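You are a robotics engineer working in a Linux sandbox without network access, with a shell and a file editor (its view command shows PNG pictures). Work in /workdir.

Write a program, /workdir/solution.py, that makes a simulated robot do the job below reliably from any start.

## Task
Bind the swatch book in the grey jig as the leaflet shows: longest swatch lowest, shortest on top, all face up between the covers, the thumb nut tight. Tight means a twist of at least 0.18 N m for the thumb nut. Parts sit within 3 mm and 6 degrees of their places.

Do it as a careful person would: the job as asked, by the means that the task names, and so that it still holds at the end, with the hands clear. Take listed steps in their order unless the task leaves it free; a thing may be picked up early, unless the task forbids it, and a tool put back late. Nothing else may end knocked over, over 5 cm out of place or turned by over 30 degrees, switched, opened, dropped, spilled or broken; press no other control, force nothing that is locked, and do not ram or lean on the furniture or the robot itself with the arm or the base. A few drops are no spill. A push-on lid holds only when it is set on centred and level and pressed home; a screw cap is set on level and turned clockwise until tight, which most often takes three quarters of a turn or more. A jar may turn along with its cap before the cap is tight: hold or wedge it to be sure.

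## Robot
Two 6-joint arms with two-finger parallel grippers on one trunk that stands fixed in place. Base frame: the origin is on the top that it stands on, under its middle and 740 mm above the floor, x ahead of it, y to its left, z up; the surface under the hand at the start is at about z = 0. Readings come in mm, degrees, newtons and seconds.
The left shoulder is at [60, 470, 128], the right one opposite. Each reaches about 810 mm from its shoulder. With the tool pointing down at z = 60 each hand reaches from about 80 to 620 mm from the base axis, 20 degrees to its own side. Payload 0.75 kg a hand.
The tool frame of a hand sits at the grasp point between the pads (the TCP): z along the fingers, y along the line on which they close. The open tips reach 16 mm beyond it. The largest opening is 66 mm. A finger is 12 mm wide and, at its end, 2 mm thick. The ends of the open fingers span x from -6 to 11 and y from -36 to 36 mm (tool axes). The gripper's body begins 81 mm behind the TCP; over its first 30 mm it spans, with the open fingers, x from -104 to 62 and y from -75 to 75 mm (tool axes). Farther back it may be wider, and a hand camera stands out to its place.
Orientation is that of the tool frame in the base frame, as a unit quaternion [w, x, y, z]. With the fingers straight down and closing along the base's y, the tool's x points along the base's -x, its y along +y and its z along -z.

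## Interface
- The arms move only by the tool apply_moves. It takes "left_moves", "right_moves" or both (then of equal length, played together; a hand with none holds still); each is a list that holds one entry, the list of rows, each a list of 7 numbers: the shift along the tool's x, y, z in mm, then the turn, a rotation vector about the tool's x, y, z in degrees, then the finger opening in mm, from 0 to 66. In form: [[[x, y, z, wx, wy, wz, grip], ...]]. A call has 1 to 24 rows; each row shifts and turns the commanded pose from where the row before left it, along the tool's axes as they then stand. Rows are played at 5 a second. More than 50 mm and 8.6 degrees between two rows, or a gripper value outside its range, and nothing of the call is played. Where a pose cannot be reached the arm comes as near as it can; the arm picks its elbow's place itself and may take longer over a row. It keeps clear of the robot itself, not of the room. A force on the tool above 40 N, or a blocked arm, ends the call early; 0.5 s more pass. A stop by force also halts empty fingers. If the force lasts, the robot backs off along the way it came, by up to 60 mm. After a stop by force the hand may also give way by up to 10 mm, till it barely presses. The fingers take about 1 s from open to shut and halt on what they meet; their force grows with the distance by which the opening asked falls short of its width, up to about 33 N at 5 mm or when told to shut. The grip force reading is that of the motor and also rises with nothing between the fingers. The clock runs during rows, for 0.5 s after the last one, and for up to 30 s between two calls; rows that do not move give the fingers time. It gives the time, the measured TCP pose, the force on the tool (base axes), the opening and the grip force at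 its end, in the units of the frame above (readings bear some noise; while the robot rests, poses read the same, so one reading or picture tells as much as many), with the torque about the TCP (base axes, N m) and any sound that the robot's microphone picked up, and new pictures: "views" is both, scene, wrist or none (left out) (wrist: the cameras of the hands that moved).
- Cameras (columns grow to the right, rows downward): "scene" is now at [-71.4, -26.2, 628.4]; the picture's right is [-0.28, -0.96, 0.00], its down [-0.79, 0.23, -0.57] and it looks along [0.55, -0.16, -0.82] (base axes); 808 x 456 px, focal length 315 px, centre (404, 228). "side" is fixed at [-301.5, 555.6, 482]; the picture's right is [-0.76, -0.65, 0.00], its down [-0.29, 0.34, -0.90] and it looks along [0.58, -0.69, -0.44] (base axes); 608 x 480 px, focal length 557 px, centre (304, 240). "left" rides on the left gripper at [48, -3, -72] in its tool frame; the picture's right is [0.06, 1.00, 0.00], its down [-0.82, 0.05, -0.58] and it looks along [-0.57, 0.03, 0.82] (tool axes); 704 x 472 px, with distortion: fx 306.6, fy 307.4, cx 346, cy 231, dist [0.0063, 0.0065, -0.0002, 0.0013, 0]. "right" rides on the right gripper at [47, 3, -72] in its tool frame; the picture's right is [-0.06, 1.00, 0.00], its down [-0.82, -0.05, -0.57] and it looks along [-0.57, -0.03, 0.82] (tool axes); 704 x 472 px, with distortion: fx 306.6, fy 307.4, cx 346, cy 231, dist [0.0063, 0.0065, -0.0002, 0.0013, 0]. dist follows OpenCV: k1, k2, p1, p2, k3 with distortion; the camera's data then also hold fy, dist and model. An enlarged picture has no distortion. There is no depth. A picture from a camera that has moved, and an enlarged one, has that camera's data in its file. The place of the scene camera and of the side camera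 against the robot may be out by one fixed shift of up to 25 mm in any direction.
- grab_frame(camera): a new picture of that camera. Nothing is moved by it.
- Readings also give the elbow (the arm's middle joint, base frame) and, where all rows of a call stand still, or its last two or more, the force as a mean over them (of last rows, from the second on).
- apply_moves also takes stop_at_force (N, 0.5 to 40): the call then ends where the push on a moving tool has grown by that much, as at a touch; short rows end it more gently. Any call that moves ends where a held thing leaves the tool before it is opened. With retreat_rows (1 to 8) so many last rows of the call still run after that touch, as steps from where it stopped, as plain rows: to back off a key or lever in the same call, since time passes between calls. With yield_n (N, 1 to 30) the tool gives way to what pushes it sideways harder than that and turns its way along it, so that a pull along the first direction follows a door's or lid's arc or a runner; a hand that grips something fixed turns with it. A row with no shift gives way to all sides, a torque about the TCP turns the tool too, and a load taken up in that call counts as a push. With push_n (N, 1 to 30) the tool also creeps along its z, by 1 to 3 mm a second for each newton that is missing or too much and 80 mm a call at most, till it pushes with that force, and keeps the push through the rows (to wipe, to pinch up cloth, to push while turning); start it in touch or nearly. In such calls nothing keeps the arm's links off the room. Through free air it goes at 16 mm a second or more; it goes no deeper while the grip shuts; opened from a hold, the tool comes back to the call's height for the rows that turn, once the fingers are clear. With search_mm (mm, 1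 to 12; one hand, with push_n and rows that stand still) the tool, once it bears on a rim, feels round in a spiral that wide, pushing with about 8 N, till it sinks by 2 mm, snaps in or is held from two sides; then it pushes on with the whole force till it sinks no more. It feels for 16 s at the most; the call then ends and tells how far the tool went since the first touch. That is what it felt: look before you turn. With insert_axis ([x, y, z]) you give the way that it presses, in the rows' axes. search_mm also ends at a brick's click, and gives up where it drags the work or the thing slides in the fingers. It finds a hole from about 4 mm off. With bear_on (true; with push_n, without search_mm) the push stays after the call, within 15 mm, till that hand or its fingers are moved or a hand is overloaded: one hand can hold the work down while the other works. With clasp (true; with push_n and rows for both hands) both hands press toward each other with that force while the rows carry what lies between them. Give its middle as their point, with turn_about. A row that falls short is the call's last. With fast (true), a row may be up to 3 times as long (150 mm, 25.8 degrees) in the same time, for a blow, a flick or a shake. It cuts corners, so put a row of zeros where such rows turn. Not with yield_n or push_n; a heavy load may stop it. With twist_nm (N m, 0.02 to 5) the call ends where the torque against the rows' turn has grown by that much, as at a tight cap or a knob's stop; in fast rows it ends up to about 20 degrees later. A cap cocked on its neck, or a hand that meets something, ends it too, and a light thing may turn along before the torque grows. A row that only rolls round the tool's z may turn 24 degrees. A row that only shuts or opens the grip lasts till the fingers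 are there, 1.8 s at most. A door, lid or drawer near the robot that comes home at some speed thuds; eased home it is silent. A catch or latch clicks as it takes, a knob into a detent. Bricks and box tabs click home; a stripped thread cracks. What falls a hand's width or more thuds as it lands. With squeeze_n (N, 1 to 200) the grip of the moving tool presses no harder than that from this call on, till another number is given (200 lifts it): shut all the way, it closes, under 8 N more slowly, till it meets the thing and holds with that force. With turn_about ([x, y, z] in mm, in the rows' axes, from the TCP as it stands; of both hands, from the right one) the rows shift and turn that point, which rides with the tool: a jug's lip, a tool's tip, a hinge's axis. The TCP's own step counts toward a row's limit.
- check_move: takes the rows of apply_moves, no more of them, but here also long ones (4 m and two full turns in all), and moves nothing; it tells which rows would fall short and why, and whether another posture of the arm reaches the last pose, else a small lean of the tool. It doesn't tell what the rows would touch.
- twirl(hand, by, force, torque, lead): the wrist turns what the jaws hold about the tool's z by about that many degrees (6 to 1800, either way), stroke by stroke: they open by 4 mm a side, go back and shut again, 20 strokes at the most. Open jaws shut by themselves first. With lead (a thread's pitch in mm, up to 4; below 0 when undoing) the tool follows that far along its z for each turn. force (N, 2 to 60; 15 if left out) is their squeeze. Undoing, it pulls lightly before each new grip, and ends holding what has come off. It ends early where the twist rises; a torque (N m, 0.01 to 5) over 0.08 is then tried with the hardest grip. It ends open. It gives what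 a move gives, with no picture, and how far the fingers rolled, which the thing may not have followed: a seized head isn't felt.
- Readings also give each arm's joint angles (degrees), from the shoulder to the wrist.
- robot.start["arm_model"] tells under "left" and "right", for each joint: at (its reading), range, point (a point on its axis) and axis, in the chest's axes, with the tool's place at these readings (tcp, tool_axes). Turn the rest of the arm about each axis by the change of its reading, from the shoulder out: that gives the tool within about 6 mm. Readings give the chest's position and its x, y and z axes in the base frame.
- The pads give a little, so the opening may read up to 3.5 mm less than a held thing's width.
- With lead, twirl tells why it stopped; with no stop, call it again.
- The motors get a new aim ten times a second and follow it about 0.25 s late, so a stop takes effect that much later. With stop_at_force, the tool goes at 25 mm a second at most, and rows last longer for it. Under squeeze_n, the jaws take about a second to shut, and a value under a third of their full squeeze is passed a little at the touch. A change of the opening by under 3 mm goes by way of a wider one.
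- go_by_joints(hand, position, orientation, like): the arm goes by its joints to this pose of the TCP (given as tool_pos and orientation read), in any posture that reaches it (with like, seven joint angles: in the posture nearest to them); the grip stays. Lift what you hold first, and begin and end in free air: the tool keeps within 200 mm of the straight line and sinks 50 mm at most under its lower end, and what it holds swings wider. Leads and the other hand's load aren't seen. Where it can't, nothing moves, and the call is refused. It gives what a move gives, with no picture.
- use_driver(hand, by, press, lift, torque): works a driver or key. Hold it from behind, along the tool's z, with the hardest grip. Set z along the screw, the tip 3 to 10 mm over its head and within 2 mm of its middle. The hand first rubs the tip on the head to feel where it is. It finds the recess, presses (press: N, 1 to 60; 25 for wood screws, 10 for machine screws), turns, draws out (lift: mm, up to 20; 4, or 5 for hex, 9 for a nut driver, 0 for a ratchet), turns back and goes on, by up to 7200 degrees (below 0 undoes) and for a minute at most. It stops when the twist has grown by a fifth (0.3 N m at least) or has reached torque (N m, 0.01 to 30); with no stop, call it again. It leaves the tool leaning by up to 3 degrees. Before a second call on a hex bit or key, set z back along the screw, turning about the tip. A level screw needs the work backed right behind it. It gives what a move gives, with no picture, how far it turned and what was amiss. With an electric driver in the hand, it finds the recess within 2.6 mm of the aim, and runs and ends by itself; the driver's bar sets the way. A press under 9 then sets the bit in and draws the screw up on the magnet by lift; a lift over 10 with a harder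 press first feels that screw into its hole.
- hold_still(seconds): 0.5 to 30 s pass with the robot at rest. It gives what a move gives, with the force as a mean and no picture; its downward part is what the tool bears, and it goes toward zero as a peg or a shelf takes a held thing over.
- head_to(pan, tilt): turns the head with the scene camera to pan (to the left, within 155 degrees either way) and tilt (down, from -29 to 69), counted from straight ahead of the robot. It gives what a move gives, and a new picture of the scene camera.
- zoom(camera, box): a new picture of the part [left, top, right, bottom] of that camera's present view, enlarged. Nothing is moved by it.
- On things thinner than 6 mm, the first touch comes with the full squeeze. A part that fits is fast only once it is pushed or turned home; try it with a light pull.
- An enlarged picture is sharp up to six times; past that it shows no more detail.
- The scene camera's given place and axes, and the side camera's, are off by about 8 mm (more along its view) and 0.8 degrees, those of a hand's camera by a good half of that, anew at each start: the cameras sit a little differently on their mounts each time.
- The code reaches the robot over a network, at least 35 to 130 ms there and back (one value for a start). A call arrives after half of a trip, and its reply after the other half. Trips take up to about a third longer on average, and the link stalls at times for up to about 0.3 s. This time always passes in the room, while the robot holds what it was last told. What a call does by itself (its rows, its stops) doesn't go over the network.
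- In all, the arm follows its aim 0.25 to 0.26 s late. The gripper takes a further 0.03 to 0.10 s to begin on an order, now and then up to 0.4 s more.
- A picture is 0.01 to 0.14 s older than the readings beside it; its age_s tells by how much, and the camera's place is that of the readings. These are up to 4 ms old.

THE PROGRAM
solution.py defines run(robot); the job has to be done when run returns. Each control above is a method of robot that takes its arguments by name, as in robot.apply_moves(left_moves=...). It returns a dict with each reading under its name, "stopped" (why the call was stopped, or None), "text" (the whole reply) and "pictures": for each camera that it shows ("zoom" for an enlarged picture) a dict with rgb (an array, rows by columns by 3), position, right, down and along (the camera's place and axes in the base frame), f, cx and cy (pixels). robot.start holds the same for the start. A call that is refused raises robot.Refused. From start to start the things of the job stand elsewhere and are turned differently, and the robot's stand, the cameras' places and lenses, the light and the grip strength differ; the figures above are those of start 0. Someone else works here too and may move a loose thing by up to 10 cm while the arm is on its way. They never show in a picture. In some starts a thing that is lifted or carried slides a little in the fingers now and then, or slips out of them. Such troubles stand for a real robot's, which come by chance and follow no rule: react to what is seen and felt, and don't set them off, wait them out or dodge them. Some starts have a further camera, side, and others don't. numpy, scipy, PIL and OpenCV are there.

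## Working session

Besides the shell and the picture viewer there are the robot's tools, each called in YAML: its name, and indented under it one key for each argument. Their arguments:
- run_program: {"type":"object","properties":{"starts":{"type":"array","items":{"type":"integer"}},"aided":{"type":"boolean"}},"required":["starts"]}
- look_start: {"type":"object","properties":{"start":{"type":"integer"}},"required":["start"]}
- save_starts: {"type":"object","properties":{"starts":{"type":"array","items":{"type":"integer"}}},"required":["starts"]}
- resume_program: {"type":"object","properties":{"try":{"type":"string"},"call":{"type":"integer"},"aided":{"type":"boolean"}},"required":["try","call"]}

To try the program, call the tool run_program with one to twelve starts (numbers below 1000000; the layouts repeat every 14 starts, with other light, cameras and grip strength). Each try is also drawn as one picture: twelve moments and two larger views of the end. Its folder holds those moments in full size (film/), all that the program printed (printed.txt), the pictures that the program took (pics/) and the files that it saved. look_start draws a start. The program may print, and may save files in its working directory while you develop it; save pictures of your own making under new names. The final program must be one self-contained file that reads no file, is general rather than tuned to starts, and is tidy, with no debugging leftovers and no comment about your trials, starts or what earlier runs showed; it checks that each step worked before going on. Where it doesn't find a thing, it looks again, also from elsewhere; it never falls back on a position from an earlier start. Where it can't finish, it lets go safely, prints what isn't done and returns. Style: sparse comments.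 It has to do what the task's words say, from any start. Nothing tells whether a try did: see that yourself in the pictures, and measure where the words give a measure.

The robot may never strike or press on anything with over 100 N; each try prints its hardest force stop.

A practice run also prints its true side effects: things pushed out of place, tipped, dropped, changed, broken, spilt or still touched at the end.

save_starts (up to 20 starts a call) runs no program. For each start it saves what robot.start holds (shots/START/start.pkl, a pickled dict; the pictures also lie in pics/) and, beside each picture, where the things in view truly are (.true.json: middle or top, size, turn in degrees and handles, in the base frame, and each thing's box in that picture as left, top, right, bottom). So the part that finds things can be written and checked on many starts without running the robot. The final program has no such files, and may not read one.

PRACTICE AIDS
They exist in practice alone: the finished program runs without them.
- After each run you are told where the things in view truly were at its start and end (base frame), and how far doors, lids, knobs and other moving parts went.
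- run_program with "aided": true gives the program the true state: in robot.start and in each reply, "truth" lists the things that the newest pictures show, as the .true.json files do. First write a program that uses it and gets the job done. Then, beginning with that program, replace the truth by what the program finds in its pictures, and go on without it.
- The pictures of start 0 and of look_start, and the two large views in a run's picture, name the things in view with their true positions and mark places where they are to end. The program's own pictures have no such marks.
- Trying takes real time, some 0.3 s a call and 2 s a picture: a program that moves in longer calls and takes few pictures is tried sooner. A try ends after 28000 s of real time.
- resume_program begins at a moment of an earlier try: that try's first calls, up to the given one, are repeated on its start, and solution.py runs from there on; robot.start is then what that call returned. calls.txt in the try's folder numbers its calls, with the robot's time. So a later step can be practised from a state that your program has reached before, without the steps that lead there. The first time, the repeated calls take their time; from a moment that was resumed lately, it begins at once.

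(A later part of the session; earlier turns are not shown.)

View /workdir/pics/m0.png

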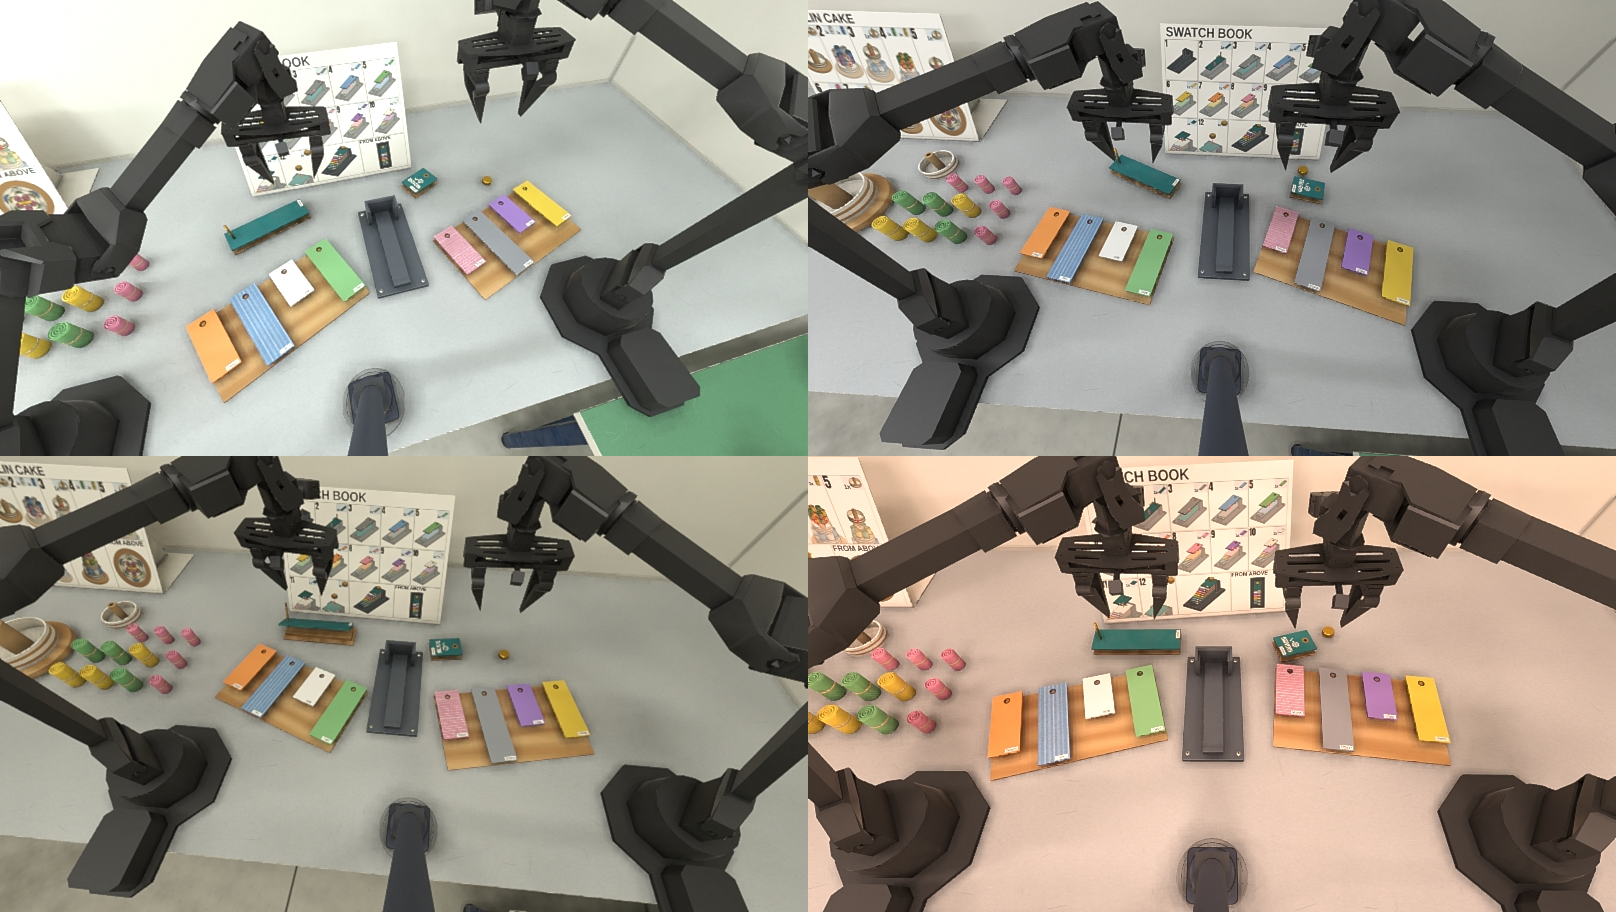

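View /workdir/pics/m1.png

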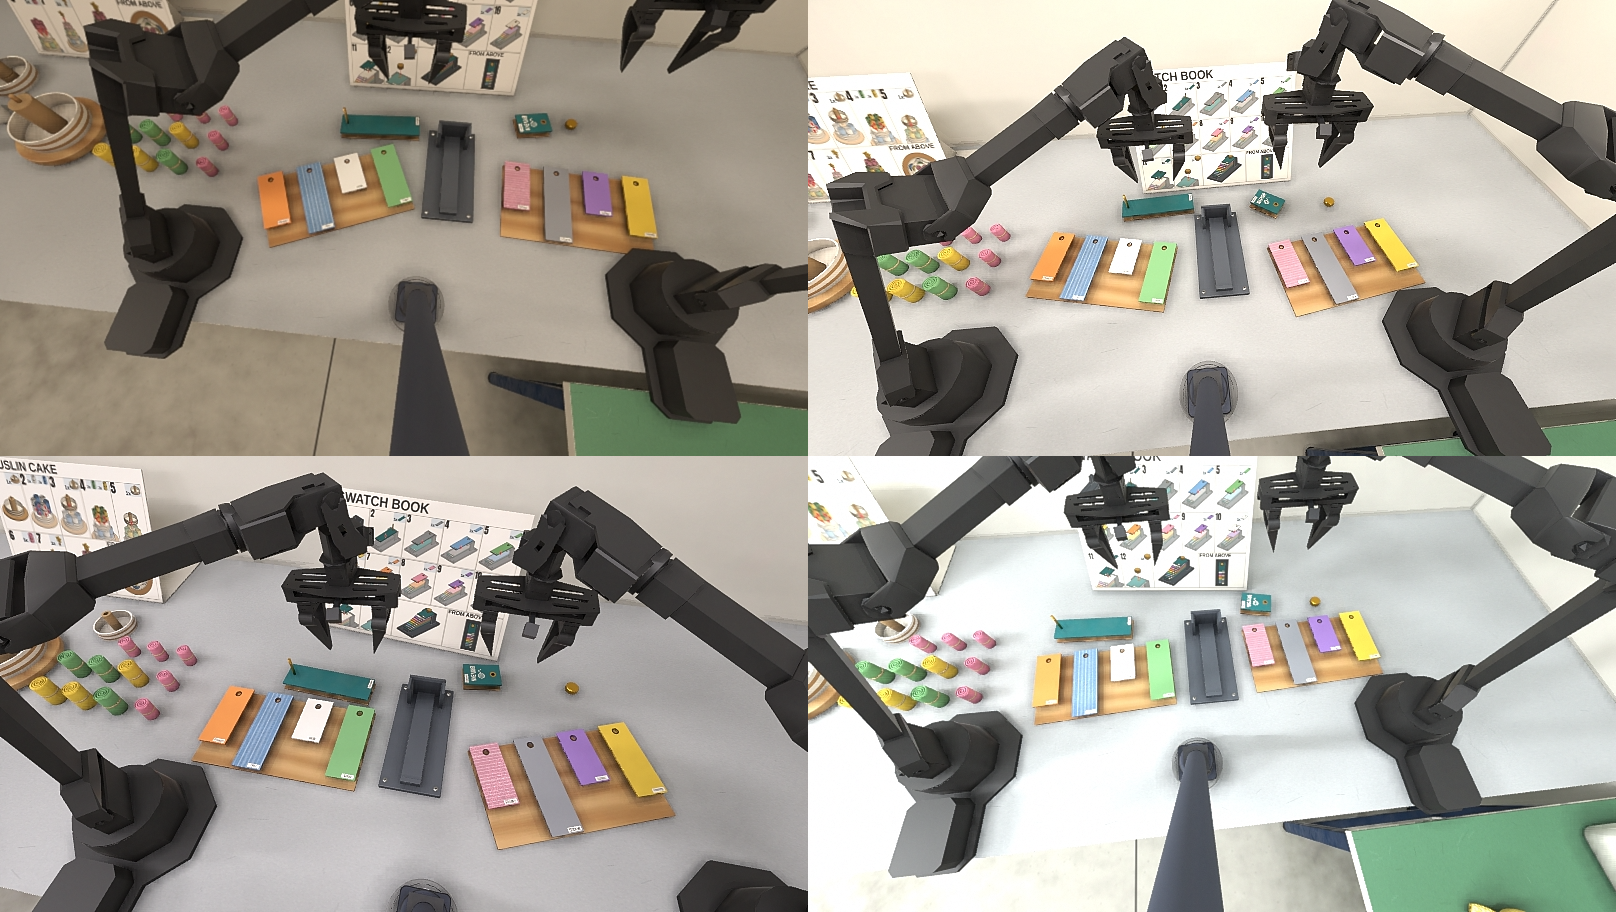

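View /workdir/pics/m2.png

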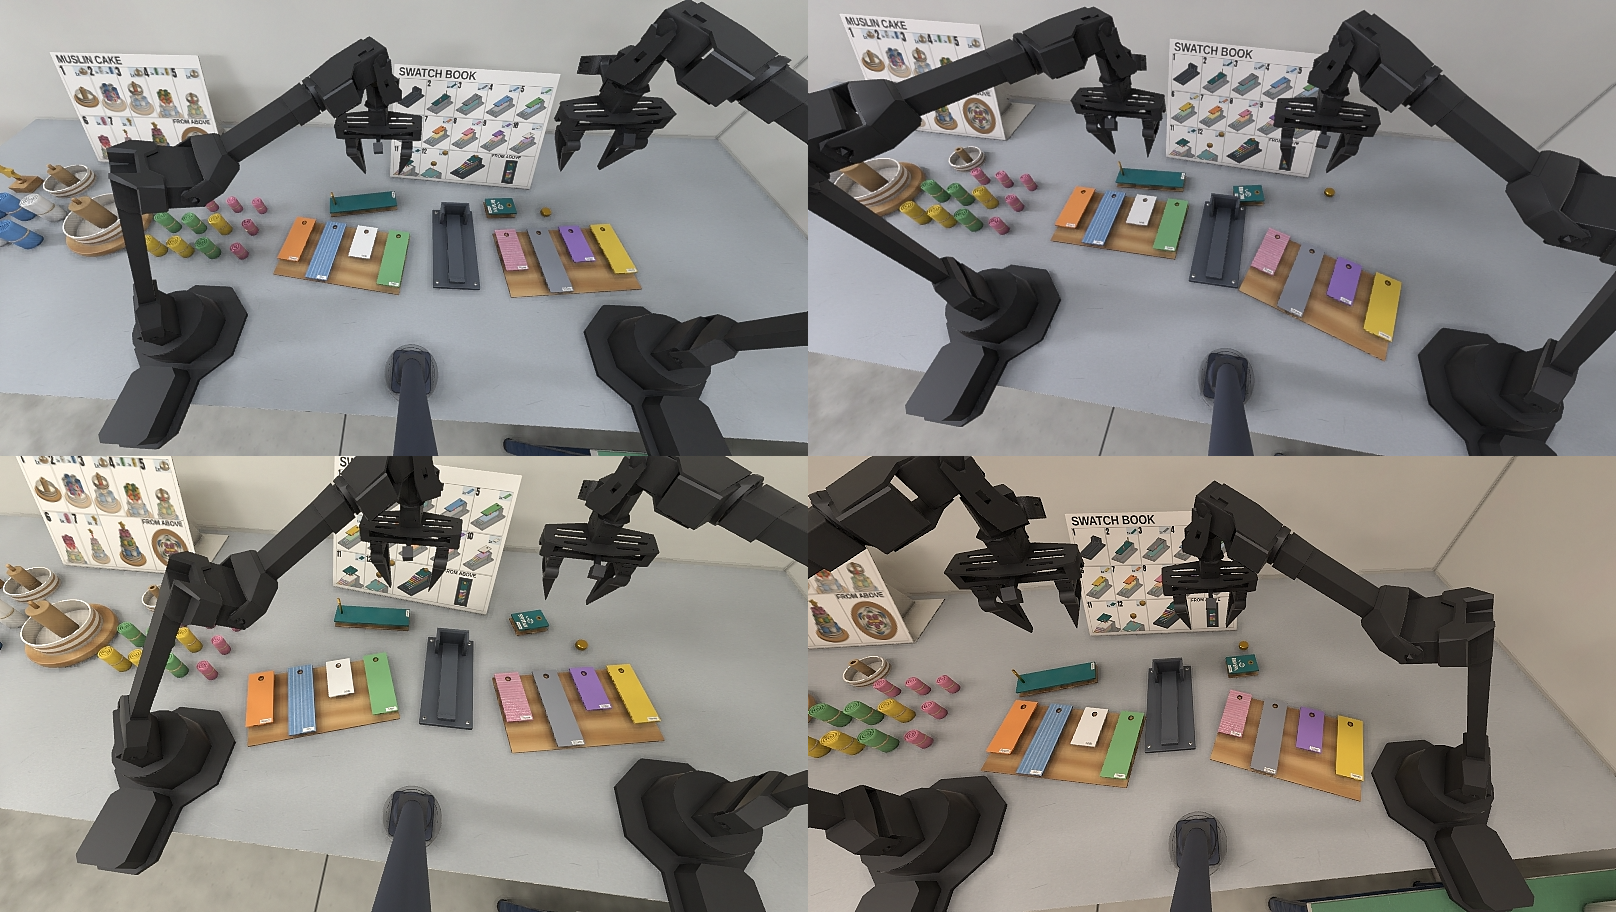

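```bash
cd /workdir; python3 -c "
import json,glob
for f in glob.glob('shots/2/pics/*.true.json'):
    for t in json.load(open(f))['things']:
        if t['name']=='back cover': print(f,t)
for i in range(14):
    for t in json.load(open(f'shots/{i}/pics/000_scene.true.json'))['things']:
        if t['tilt']: print(i,t)
from PIL import Image
W=Image.new('RGB',(1408,944))
W.paste(Image.open('shots/2/pics/000_left.png'),(0,0))
W.paste(Image.open('shots/2/pics/000_right.png'),(704,0))
W.paste(Image.open('shots/2/pics/000_side.png'),(0,472))
W.paste(Image.open('shots/3/pics/000_left.png'),(704,472))
W.save('pics/a.png')
"
```

```text
shots/2/pics/000_side.true.json {'name': 'back cover', 'centre': [488.0, 282.0, 38.0], 'size': [54.0, 186.0, 55.0], 'yaw': 1.0, 'tilt': 28, 'foot_top_z': [0.0, 76.0], 'box': [259, 156, 343, 208]}
shots/2/pics/000_scene.true.json {'name': 'back cover', 'centre': [488.0, 282.0, 38.0], 'size': [54.0, 186.0, 55.0], 'yaw': 1.0, 'tilt': 28, 'foot_top_z': [0.0, 76.0], 'box': [278, 146, 354, 175]}
shots/2/pics/000_right.true.json {'name': 'back cover', 'centre': [488.0, 282.0, 38.0], 'size': [54.0, 186.0, 55.0], 'yaw': 1.0, 'tilt': 28, 'foot_top_z': [0.0, 76.0], 'box': [656, 185, 711, 210]}
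shots/2/pics/000_left.true.json {'name': 'back cover', 'centre': [488.0, 282.0, 38.0], 'size': [54.0, 186.0, 55.0], 'yaw': 1.0, 'tilt': 28, 'foot_top_z': [0.0, 76.0], 'box': [310, 162, 488, 199]}
2 {'name': 'back cover', 'centre': [488.0, 282.0, 38.0], 'size': [54.0, 186.0, 55.0], 'yaw': 1.0, 'tilt': 28, 'foot_top_z': [0.0, 76.0], 'box': [278, 146, 354, 175]}
```

View /workdir/pics/a.png

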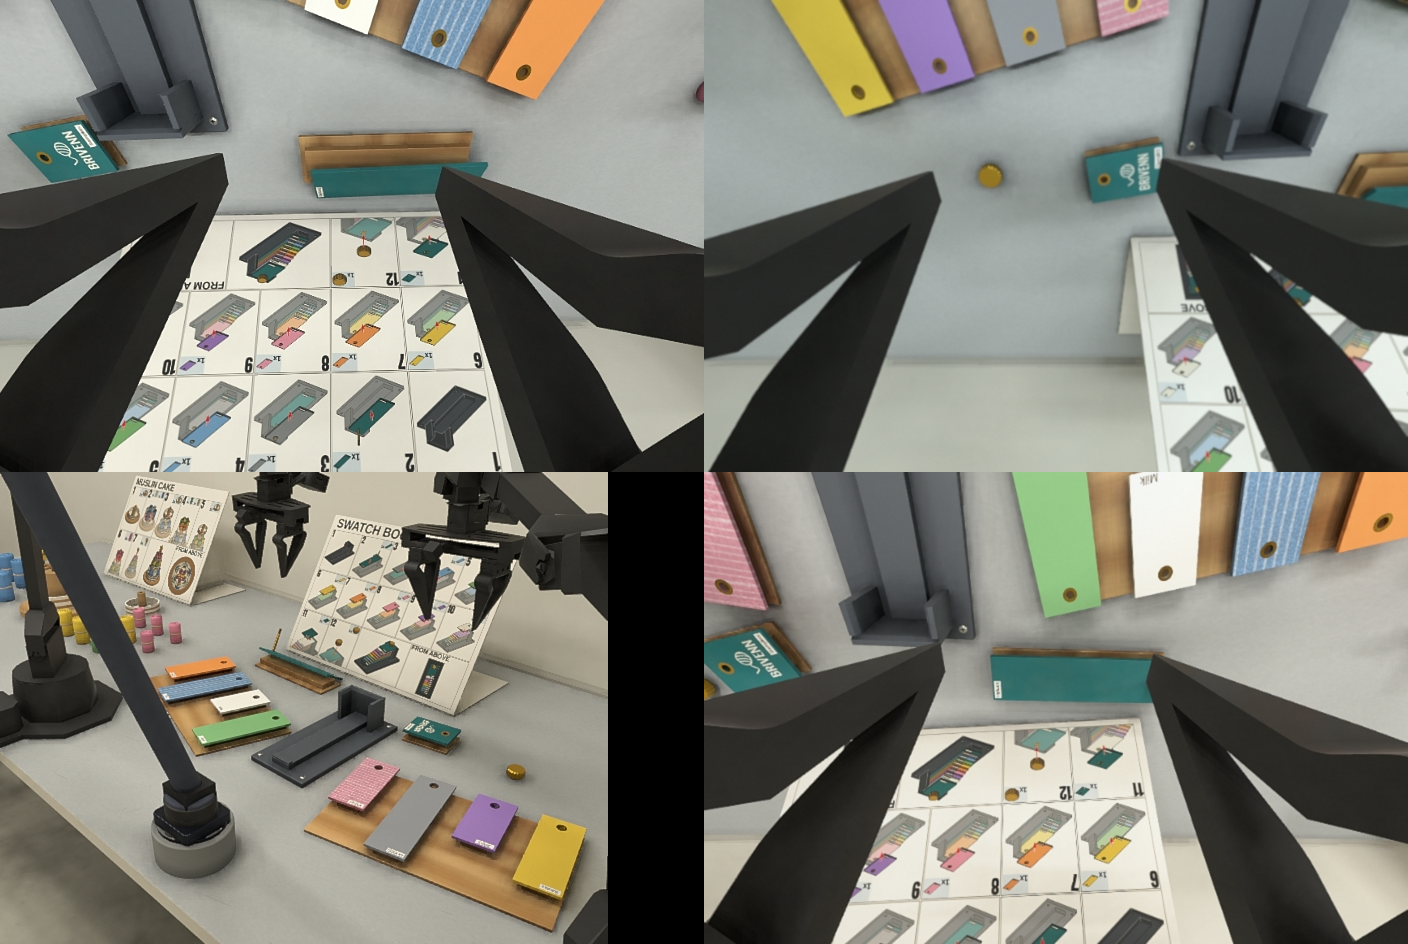

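```bash
mkdir -p /workdir/dev; cd /workdir; cat > dev/base0.py <<'EOF'
import os, time, pickle
import numpy as np
from scipy.spatial.transform import Rotation as Rot
np.set_printoptions(precision=2, suppress=True, linewidth=160)

def q2R(q):
    return Rot.from_quat([q[1], q[2], q[3], q[0]]).as_matrix()

def down(yaw=0, pitch=0):
    return Rot.from_euler('z', yaw, degrees=True).as_matrix() @ Rot.from_euler('y', pitch, degrees=True).as_matrix() @ np.diag([-1., 1, -1])

LOG = []
class Arm:
    def __init__(s, robot, name):
        s.r, s.n = robot, name
        s.last = robot.start
        s.p = np.array(robot.start[name + '_tool_pos'], float)
        s.R = q2R(robot.start[name + '_orientation'])
        s.g = 66
    def meas(s):
        return np.array(s.last[s.n + '_tool_pos'], float), q2R(s.last[s.n + '_orientation'])
    def go(s, p, R=None, g=None, step=30, views='none', hold=0, **kw):
        R = s.R if R is None else R
        p = np.array(p, float)
        g = s.g if g is None else g
        rv = Rot.from_matrix(s.R.T @ R).as_rotvec()
        n = int(max(1, np.ceil(np.linalg.norm(p - s.p) / step), np.ceil(np.degrees(np.linalg.norm(rv)) / 7)))
        rows = []
        Rk = s.R
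        for k in range(n):
            rows.append([*(Rk.T @ (p - s.p) / n), *np.degrees(rv / n), g])
            Rk = Rk @ Rot.from_rotvec(rv / n).as_matrix()
        rows += [[0] * 6 + [g]] * hold
        rows = [[float(x) for x in r] for r in rows]
        for i in range(0, len(rows), 24):
            lastc = i + 24 >= len(rows)
            a = {s.n + '_moves': [rows[i:i + 24]]}
            if lastc and views != 'none': a['views'] = views
            s.last = s.r.apply_moves(**a, **kw)
        s.p, s.R, s.g = p, R, g
        mp, mR = s.meas()
        print(s.n, 't', s.last['t'], 'cmd', p, 'err', mp - p, 'rot', np.degrees(Rot.from_matrix(mR @ R.T).as_rotvec()), 'F', s.last[s.n + '_wrist_force'], 'w', s.last[s.n + '_width'], s.last['stopped'])
        LOG.append(s.last)
        return s.last
EOF
cat dev/base0.py > solution.py; cat >> solution.py <<'EOF'

def run(robot):
    print(os.getcwd(), os.listdir('.'), os.path.exists('/workdir/dev'))
    L, R = Arm(robot, 'left'), Arm(robot, 'right')
    r = L.go([300, 330, 260], down())
    print(r['text'])
    R.go([300, -330, 260], down())
    r = robot.head_to(pan=0, tilt=45)
    print(r['text'], r.keys())
    r = robot.zoom(camera='scene', box=[290, 50, 550, 260])
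    print(r['text'], {k: v for k, v in r['pictures']['zoom'].items() if k != 'rgb'}, r['pictures']['zoom']['rgb'].shape)
    LOG.append(r)
    r = robot.zoom(camera='scene', box=[330, 220, 510, 370]); LOG.append(r)
    L.go([290, 0, 150], down(), views='wrist')
    r = robot.zoom(camera='left', box=[200, 0, 500, 220]); LOG.append(r)
    print(r['text'], {k: v for k, v in r['pictures']['zoom'].items() if k != 'rgb'}, r['pictures']['zoom']['rgb'].shape)
    L.go([290, 0, 80], down(), views='both')
    L.go([230, 0, 80], down(), views='wrist')
    L.go([310, 132, 80], down(15), views='wrist')
    L.go([305, 132, 50], down(15), views='wrist')
    r = robot.zoom(camera='left', box=[280, 190, 420, 330]); LOG.append(r)
    L.go([305, 132, 120], down(15))
    L.go([453, 165, 120], down(90), views='wrist')
    L.go([453, 185, 80], down(90), views='wrist')
    r = robot.zoom(camera='left', box=[260, 170, 440, 400]); LOG.append(r)
    L.go([300, 330, 260], down())
    R.go([450, -252, 60], down(), views='wrist')
    r = robot.zoom(camera='right', box=[260, 100, 440, 280]); LOG.append(r)
    R.go([444, -172, 60], down(-73), views='wrist')
    R.go([444, -172, 100], down(-73))
    R.go([250, 0, 100], down(), views='wrist')
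    pickle.dump(LOG, open('log.pkl', 'wb'))
EOF
```

```text
(no output)
```

run_program:
  starts: [3]
  aided: true

```text
start 3: the program ran to its end; ended at 31 s after 22 calls; force stops 0; side effects: none; picture: runs/002_start3/film.png
truly, at the start (base frame, mm): back cover middle [453.0, 165.0, 43.0], turned 0.0 degrees; grey swatch middle [289.0, -230.0, 18.0], turned -96.0 degrees; blue swatch middle [255.0, 295.0, 18.0], turned -75.0 degrees; green swatch middle [305.0, 132.0, 18.0], turned -75.0 degrees; yellow swatch middle [288.0, -401.0, 18.0], turned -96.0 degrees; orange swatch middle [251.0, 382.0, 18.0], turned -75.0 degrees; pink swatch middle [328.0, -149.0, 18.0], turned -96.0 degrees; purple swatch middle [316.0, -318.0, 18.0], turned -96.0 degrees; white swatch middle [312.0, 222.0, 18.0], turned -75.0 degrees; front cover middle [444.0, -172.0, 19.0], turned -163.0 degrees; thumb nut middle [484.0, -252.0, 8.0], turned 87.0 degrees; card rest middle [285.0, -272.0, 8.0], turned -96.0 degrees; card rest middle [453.0, 165.0, 8.0], turned 0.0 degrees; card rest middle [444.0, -172.0, 8.0], turned -163.0 degrees; card rest middle [266.0, 254.0, 8.0], turned -75.0 degrees; leaflet middle [629.0, 49.0, 133.0], turned -84.0 degrees
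truly, at the end (base frame, mm): back cover middle [453.0, 165.0, 43.0], turned 0.0 degrees; grey swatch middle [289.0, -230.0, 18.0], turned -96.0 degrees; blue swatch middle [255.0, 295.0, 18.0], turned -75.0 degrees; green swatch middle [305.0, 132.0, 18.0], turned -75.0 degrees; yellow swatch middle [288.0, -401.0, 18.0], turned -96.0 degrees; orange swatch middle [251.0, 382.0, 18.0], turned -75.0 degrees; pink swatch middle [328.0, -149.0, 18.0], turned -96.0 degrees; purple swatch middle [316.0, -318.0, 18.0], turned -96.0 degrees; white swatch middle [312.0, 222.0, 18.0], turned -75.0 degrees; front cover middle [444.0, -172.0, 19.0], turned -163.0 degrees; thumb nut middle [484.0, -252.0, 8.0], turned 87.0 degrees; card rest middle [266.0, 254.0, 8.0], turned -75.0 degrees; card rest middle [453.0, 165.0, 8.0], turned 0.0 degrees; card rest middle [444.0, -172.0, 8.0], turned -163.0 degrees; card rest middle [285.0, -272.0, 8.0], turned -96.0 degrees; rolled sock middle [322.0, 535.0, 22.0], turned -23.0 degrees
est position: [-0.2, 0.0, 128.0]
chest axes: [[1.0, 0.0, 0.0], [0.0, 1.0, 0.0], [0.0, 0.0, 1.0]]
head pan, tilt: [0.0, 44.9] dict_keys(['stopped', 'text', 't', 'left_tool_pos', 'left_orientation', 'left_wrist_force', 'left_moment', 'left_width', 'left_finger_force', 'left_joint angles', 'left_elbow', 'right_tool_pos', 'right_orientation', 'right_wrist_force', 'right_moment', 'right_width', 'right_finger_force', 'right_joint angles', 'right_elbow', 'chest position', 'chest axes', 'head pan, tilt', 'truth', 'pictures'])
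2.17 times; it has an f, cx and cy of its own {'position': array([-53.4,  -0.1, 646.2]), 'right': array([-0., -1.,  0.]), 'down': array([-0.71,  0.  , -0.71]), 'along': array([ 0.71, -0.  , -0.71]), 'f': 796.5, 'cx': 369.3, 'cy': 386.5, 'age_s': 0.037} (456, 808, 3)
left t 8.7 cmd [290.   0. 150.] err [-0.5  1.5  1.4] rot [ 0.34 -0.11 -0.34] F [-3.5, 7.6, -2.1] w 65.8 None
2.17 times; it has an f, cx and cy of its own {'position': array([242.6,  -2.4, 222.1]), 'right': array([-0.05,  1.  ,  0.  ]), 'down': array([0.82, 0.04, 0.58]), 'along': array([ 0.58,  0.03, -0.82]), 'f': 665.9, 'cx': 343.8, 'cy': 497.3, 'age_s': 0.038} (474, 704, 3)
left t 10.0 cmd [290.   0.  80.] err [ 2.1 -3.   7.1] rot [-0.46 -0.34 -0.23] F [-0.4, 0.4, 2.6] w 65.8 None
left t 11.0 cmd [230.   0.  80.] err [ 1.6 -3.9 -7.9] rot [ 1.03  0.   -0.46] F [1.8, -7.2, -0.5] w 65.8 None
left t 12.8 cmd [310. 132.  80.] err [ 2.3 -2.8 -4.4] rot [ 0.33  0.16 -0.05] F [3.6, -4.7, -0.3] w 65.8 None
left t 13.8 cmd [305. 132.  50.] err [ 4.1 -1.8  5.5] rot [-0.61 -0.66 -0.18] F [1.0, -1.1, 1.7] w 65.8 None
left t 15.1 cmd [305. 132. 120.] err [ -0.7   3.1 -10.3] rot [ 0.86  0.46 -0.18] F [-0.8, 0.0, -3.1] w 65.8 None
left t 17.9 cmd [453. 165. 120.] err [-3.   1.2  0.3] rot [-0.16  0.16 -0.49] F [-5.4, 4.3, -1.1] w 65.8 None
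left t 18.9 cmd [453. 185.  80.] err [ 1.1 -3.1  0.7] rot [-0.41 -0.08  0.16] F [1.9, -1.2, 1.6] w 65.8 None
left t 22.2 cmd [300. 330. 260.] err [ 2.1 -0.8 -2.2] rot [-0.57 -0.11  0.23] F [4.0, -2.1, 1.8] w 65.8 None
right t 24.6 cmd [ 450. -252.   60.] err [-4.3  2.9 -1.2] rot [0.11 0.46 0.11] F [-3.2, -2.1, 1.0] w 66.2 None
right t 27.5 cmd [ 444. -172.   60.] err [ 1.  -0.4  0.9] rot [0.36 0.3  0.25] F [-5.2, -4.4, -0.7] w 66.2 None
right t 28.5 cmd [ 444. -172.  100.] err [  0.5  -0.7 -12.5] rot [-0.54  1.4   0.09] F [0.4, 0.1, -3.3] w 66.2 None
right t 31.3 cmd [250.   0. 100.] err [ 1.3 -0.3  0.1] rot [-0.46  0.   -0.34] F [-3.0, -6.4, -0.3] w 66.2 None
```

```bash
cd /workdir; ls -R runs/002_start3; head -30 runs/002_start3/printed.txt; cat runs/002_start3/calls.txt
```

```text
runs/002_start3:
calls.txt
film
film.png
log.pkl
pics
printed.txt
solution.py

runs/002_start3/film:
00_0s.png
01_5s.png
02_5s.png
03_10s.png
04_10s.png
05_15s.png
06_15s.png
07_22s.png
08_22s.png
09_28s.png
10_28s.png
11_31s.png

runs/002_start3/pics:
000_left.json
000_left.png
000_right.json
000_right.png
000_scene.json
000_scene.png
000_side.json
000_side.png
003_scene.json
003_scene.png
004_zoom.json
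004_zoom.png
005_zoom.json
005_zoom.png
006_left.json
006_left.png
007_zoom.json
007_zoom.png
008_left.json
008_left.png
008_scene.json
008_scene.png
009_left.json
009_left.png
010_left.json
010_left.png
011_left.json
011_left.png
012_zoom.json
012_zoom.png
015_left.json
015_left.png
016_left.json
016_left.png
017_zoom.json
017_zoom.png
020_right.json
020_right.png
021_zoom.json
021_zoom.png
022_right.json
022_right.png
025_right.json
025_right.png
/workdir/runs/002_start3 ['.link', 'solution.py', 'printed.txt', 'pics'] True
left t 2.2 cmd [300. 330. 260.] err [ 1.1 -2.   0.2] rot [-0.34 -0.11 -0.11] F [3.0, -2.7, 3.0] w 65.8 None
t: 2.2
left_tool_pos: [301.1, 328.0, 260.2]
left_orientation: [0.001, 0.001, 1.0, -0.003]
left_wrist_force: [3.0, -2.7, 3.0]
left_moment: [-0.06, -0.05, 0.04]
left_width: 65.8
left_finger_force: 0.1
left_joint angles: [30.3, -14.9, 0.0, 99.8, 0.3, 94.8, 30.2]
left_elbow: [43.7, 477.2, 430.1]
right_tool_pos: [314.5, -159.2, 233.6]
right_orientation: [-0.007, -0.003, 1.0, -0.007]
right_wrist_force: [0.9, 1.7, 0.3]
right_moment: [-0.03, 0.07, 0.03]
right_width: 66.2
right_finger_force: 0.0
right_joint angles: [50.7, 9.1, 0.0, 77.4, 0.1, 94.7, 50.2]
right_elbow: [128.1, -388.4, 412.8]
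left joints allow a turn about the tool's z of: [200.0, -140.0]
chest position: [-0.2, 0.0, 128.0]
chest axes: [[1.0, 0.0, 0.0], [0.0, 1.0, 0.0], [0.0, 0.0, 1.0]]
head pan, tilt: [0.3, 56.2]
right t 4.0 cmd [ 300. -330.  260.] err [0.8 3.2 0.5] rot [ 0.34 -0.11 -0.11] F [2.5, 2.1, 2.4] w 66.2 None
t: 5.2
left_tool_pos: [300.3, 328.5, 259.7]
left_orientation: [0.0, 0.001, 1.0, -0.003]
left_wrist_force: [3.0, -2.7, 1.5]
left_moment: [-0.04, 0.04, 0.03]
left_width: 65.8
1 2.2 s apply_moves
2 4.0 s apply_moves
3 5.2 s head_to
4 5.3 s zoom
5 5.5 s zoom
6 8.7 s apply_moves
7 8.8 s zoom
8 10.0 s apply_moves
9 11.0 s apply_moves
10 12.8 s apply_moves
11 13.8 s apply_moves
12 13.9 s zoom
13 15.1 s apply_moves
14 17.9 s apply_moves
15 18.9 s apply_moves
16 19.0 s zoom
17 22.2 s apply_moves
18 24.6 s apply_moves
19 24.7 s zoom
20 27.5 s apply_moves
21 28.5 s apply_moves
22 31.3 s apply_moves
```

View /workdir/runs/002_start3/film.png

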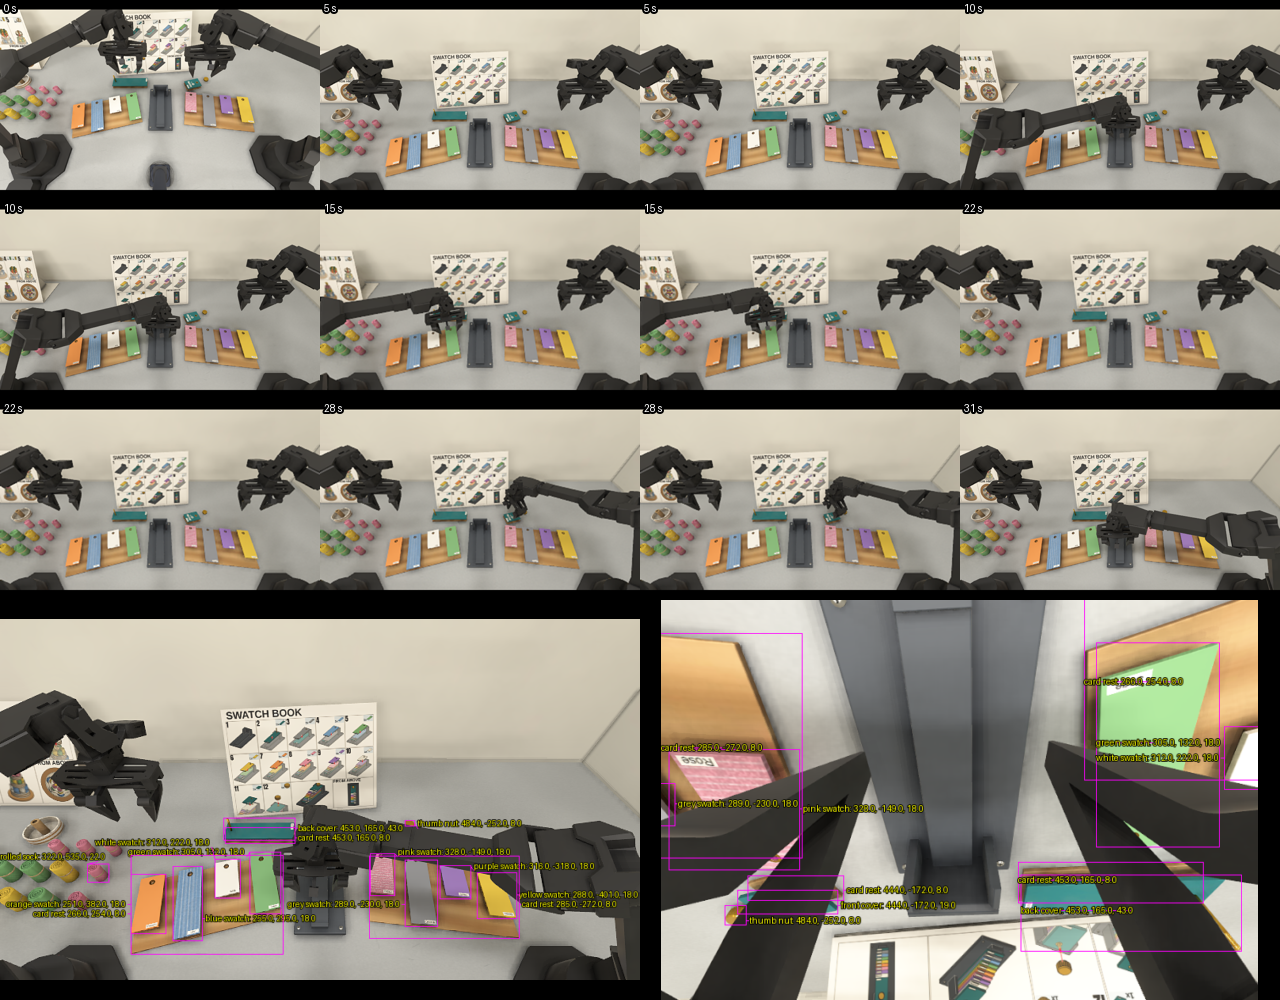

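```bash
cd /workdir; cat > dev/mont.py <<'EOF'
import sys
from PIL import Image, ImageDraw
def mont(files, out, cols=2, scale=1.0):
    ims=[Image.open(f).convert('RGB') for f in files]
    w=max(i.width for i in ims); h=max(i.height for i in ims)
    rows=(len(ims)+cols-1)//cols
    W=Image.new('RGB',(w*cols,h*rows))
    for k,(im,f) in enumerate(zip(ims,files)):
        W.paste(im,((k%cols)*w,(k//cols)*h))
        ImageDraw.Draw(W).text(((k%cols)*w+3,(k//cols)*h+3),f.split('/')[-1],fill=(255,0,0))
    if scale!=1: W=W.resize((int(W.width*scale),int(W.height*scale)),Image.LANCZOS)
    W.save(out)
if __name__=='__main__':
    out=sys.argv[1]; cols=int(sys.argv[2]); sc=float(sys.argv[3])
    mont(sys.argv[4:],out,cols,sc)
EOF
P=runs/002_start3/pics; python3 dev/mont.py pics/a.png 2 1 $P/004_zoom.png $P/005_zoom.png $P/006_left.png $P/007_zoom.png; python3 dev/mont.py pics/b.png 2 1 $P/008_left.png $P/009_left.png $P/010_left.png $P/011_left.png $P/012_zoom.png $P/015_left.png;  python3 dev/mont.py pics/c.png 2 1 $P/016_left.png $P/017_zoom.png $P/020_right.png $P/021_zoom.png $P/022_right.png $P/025_right.png
```

```text
(no output)
```

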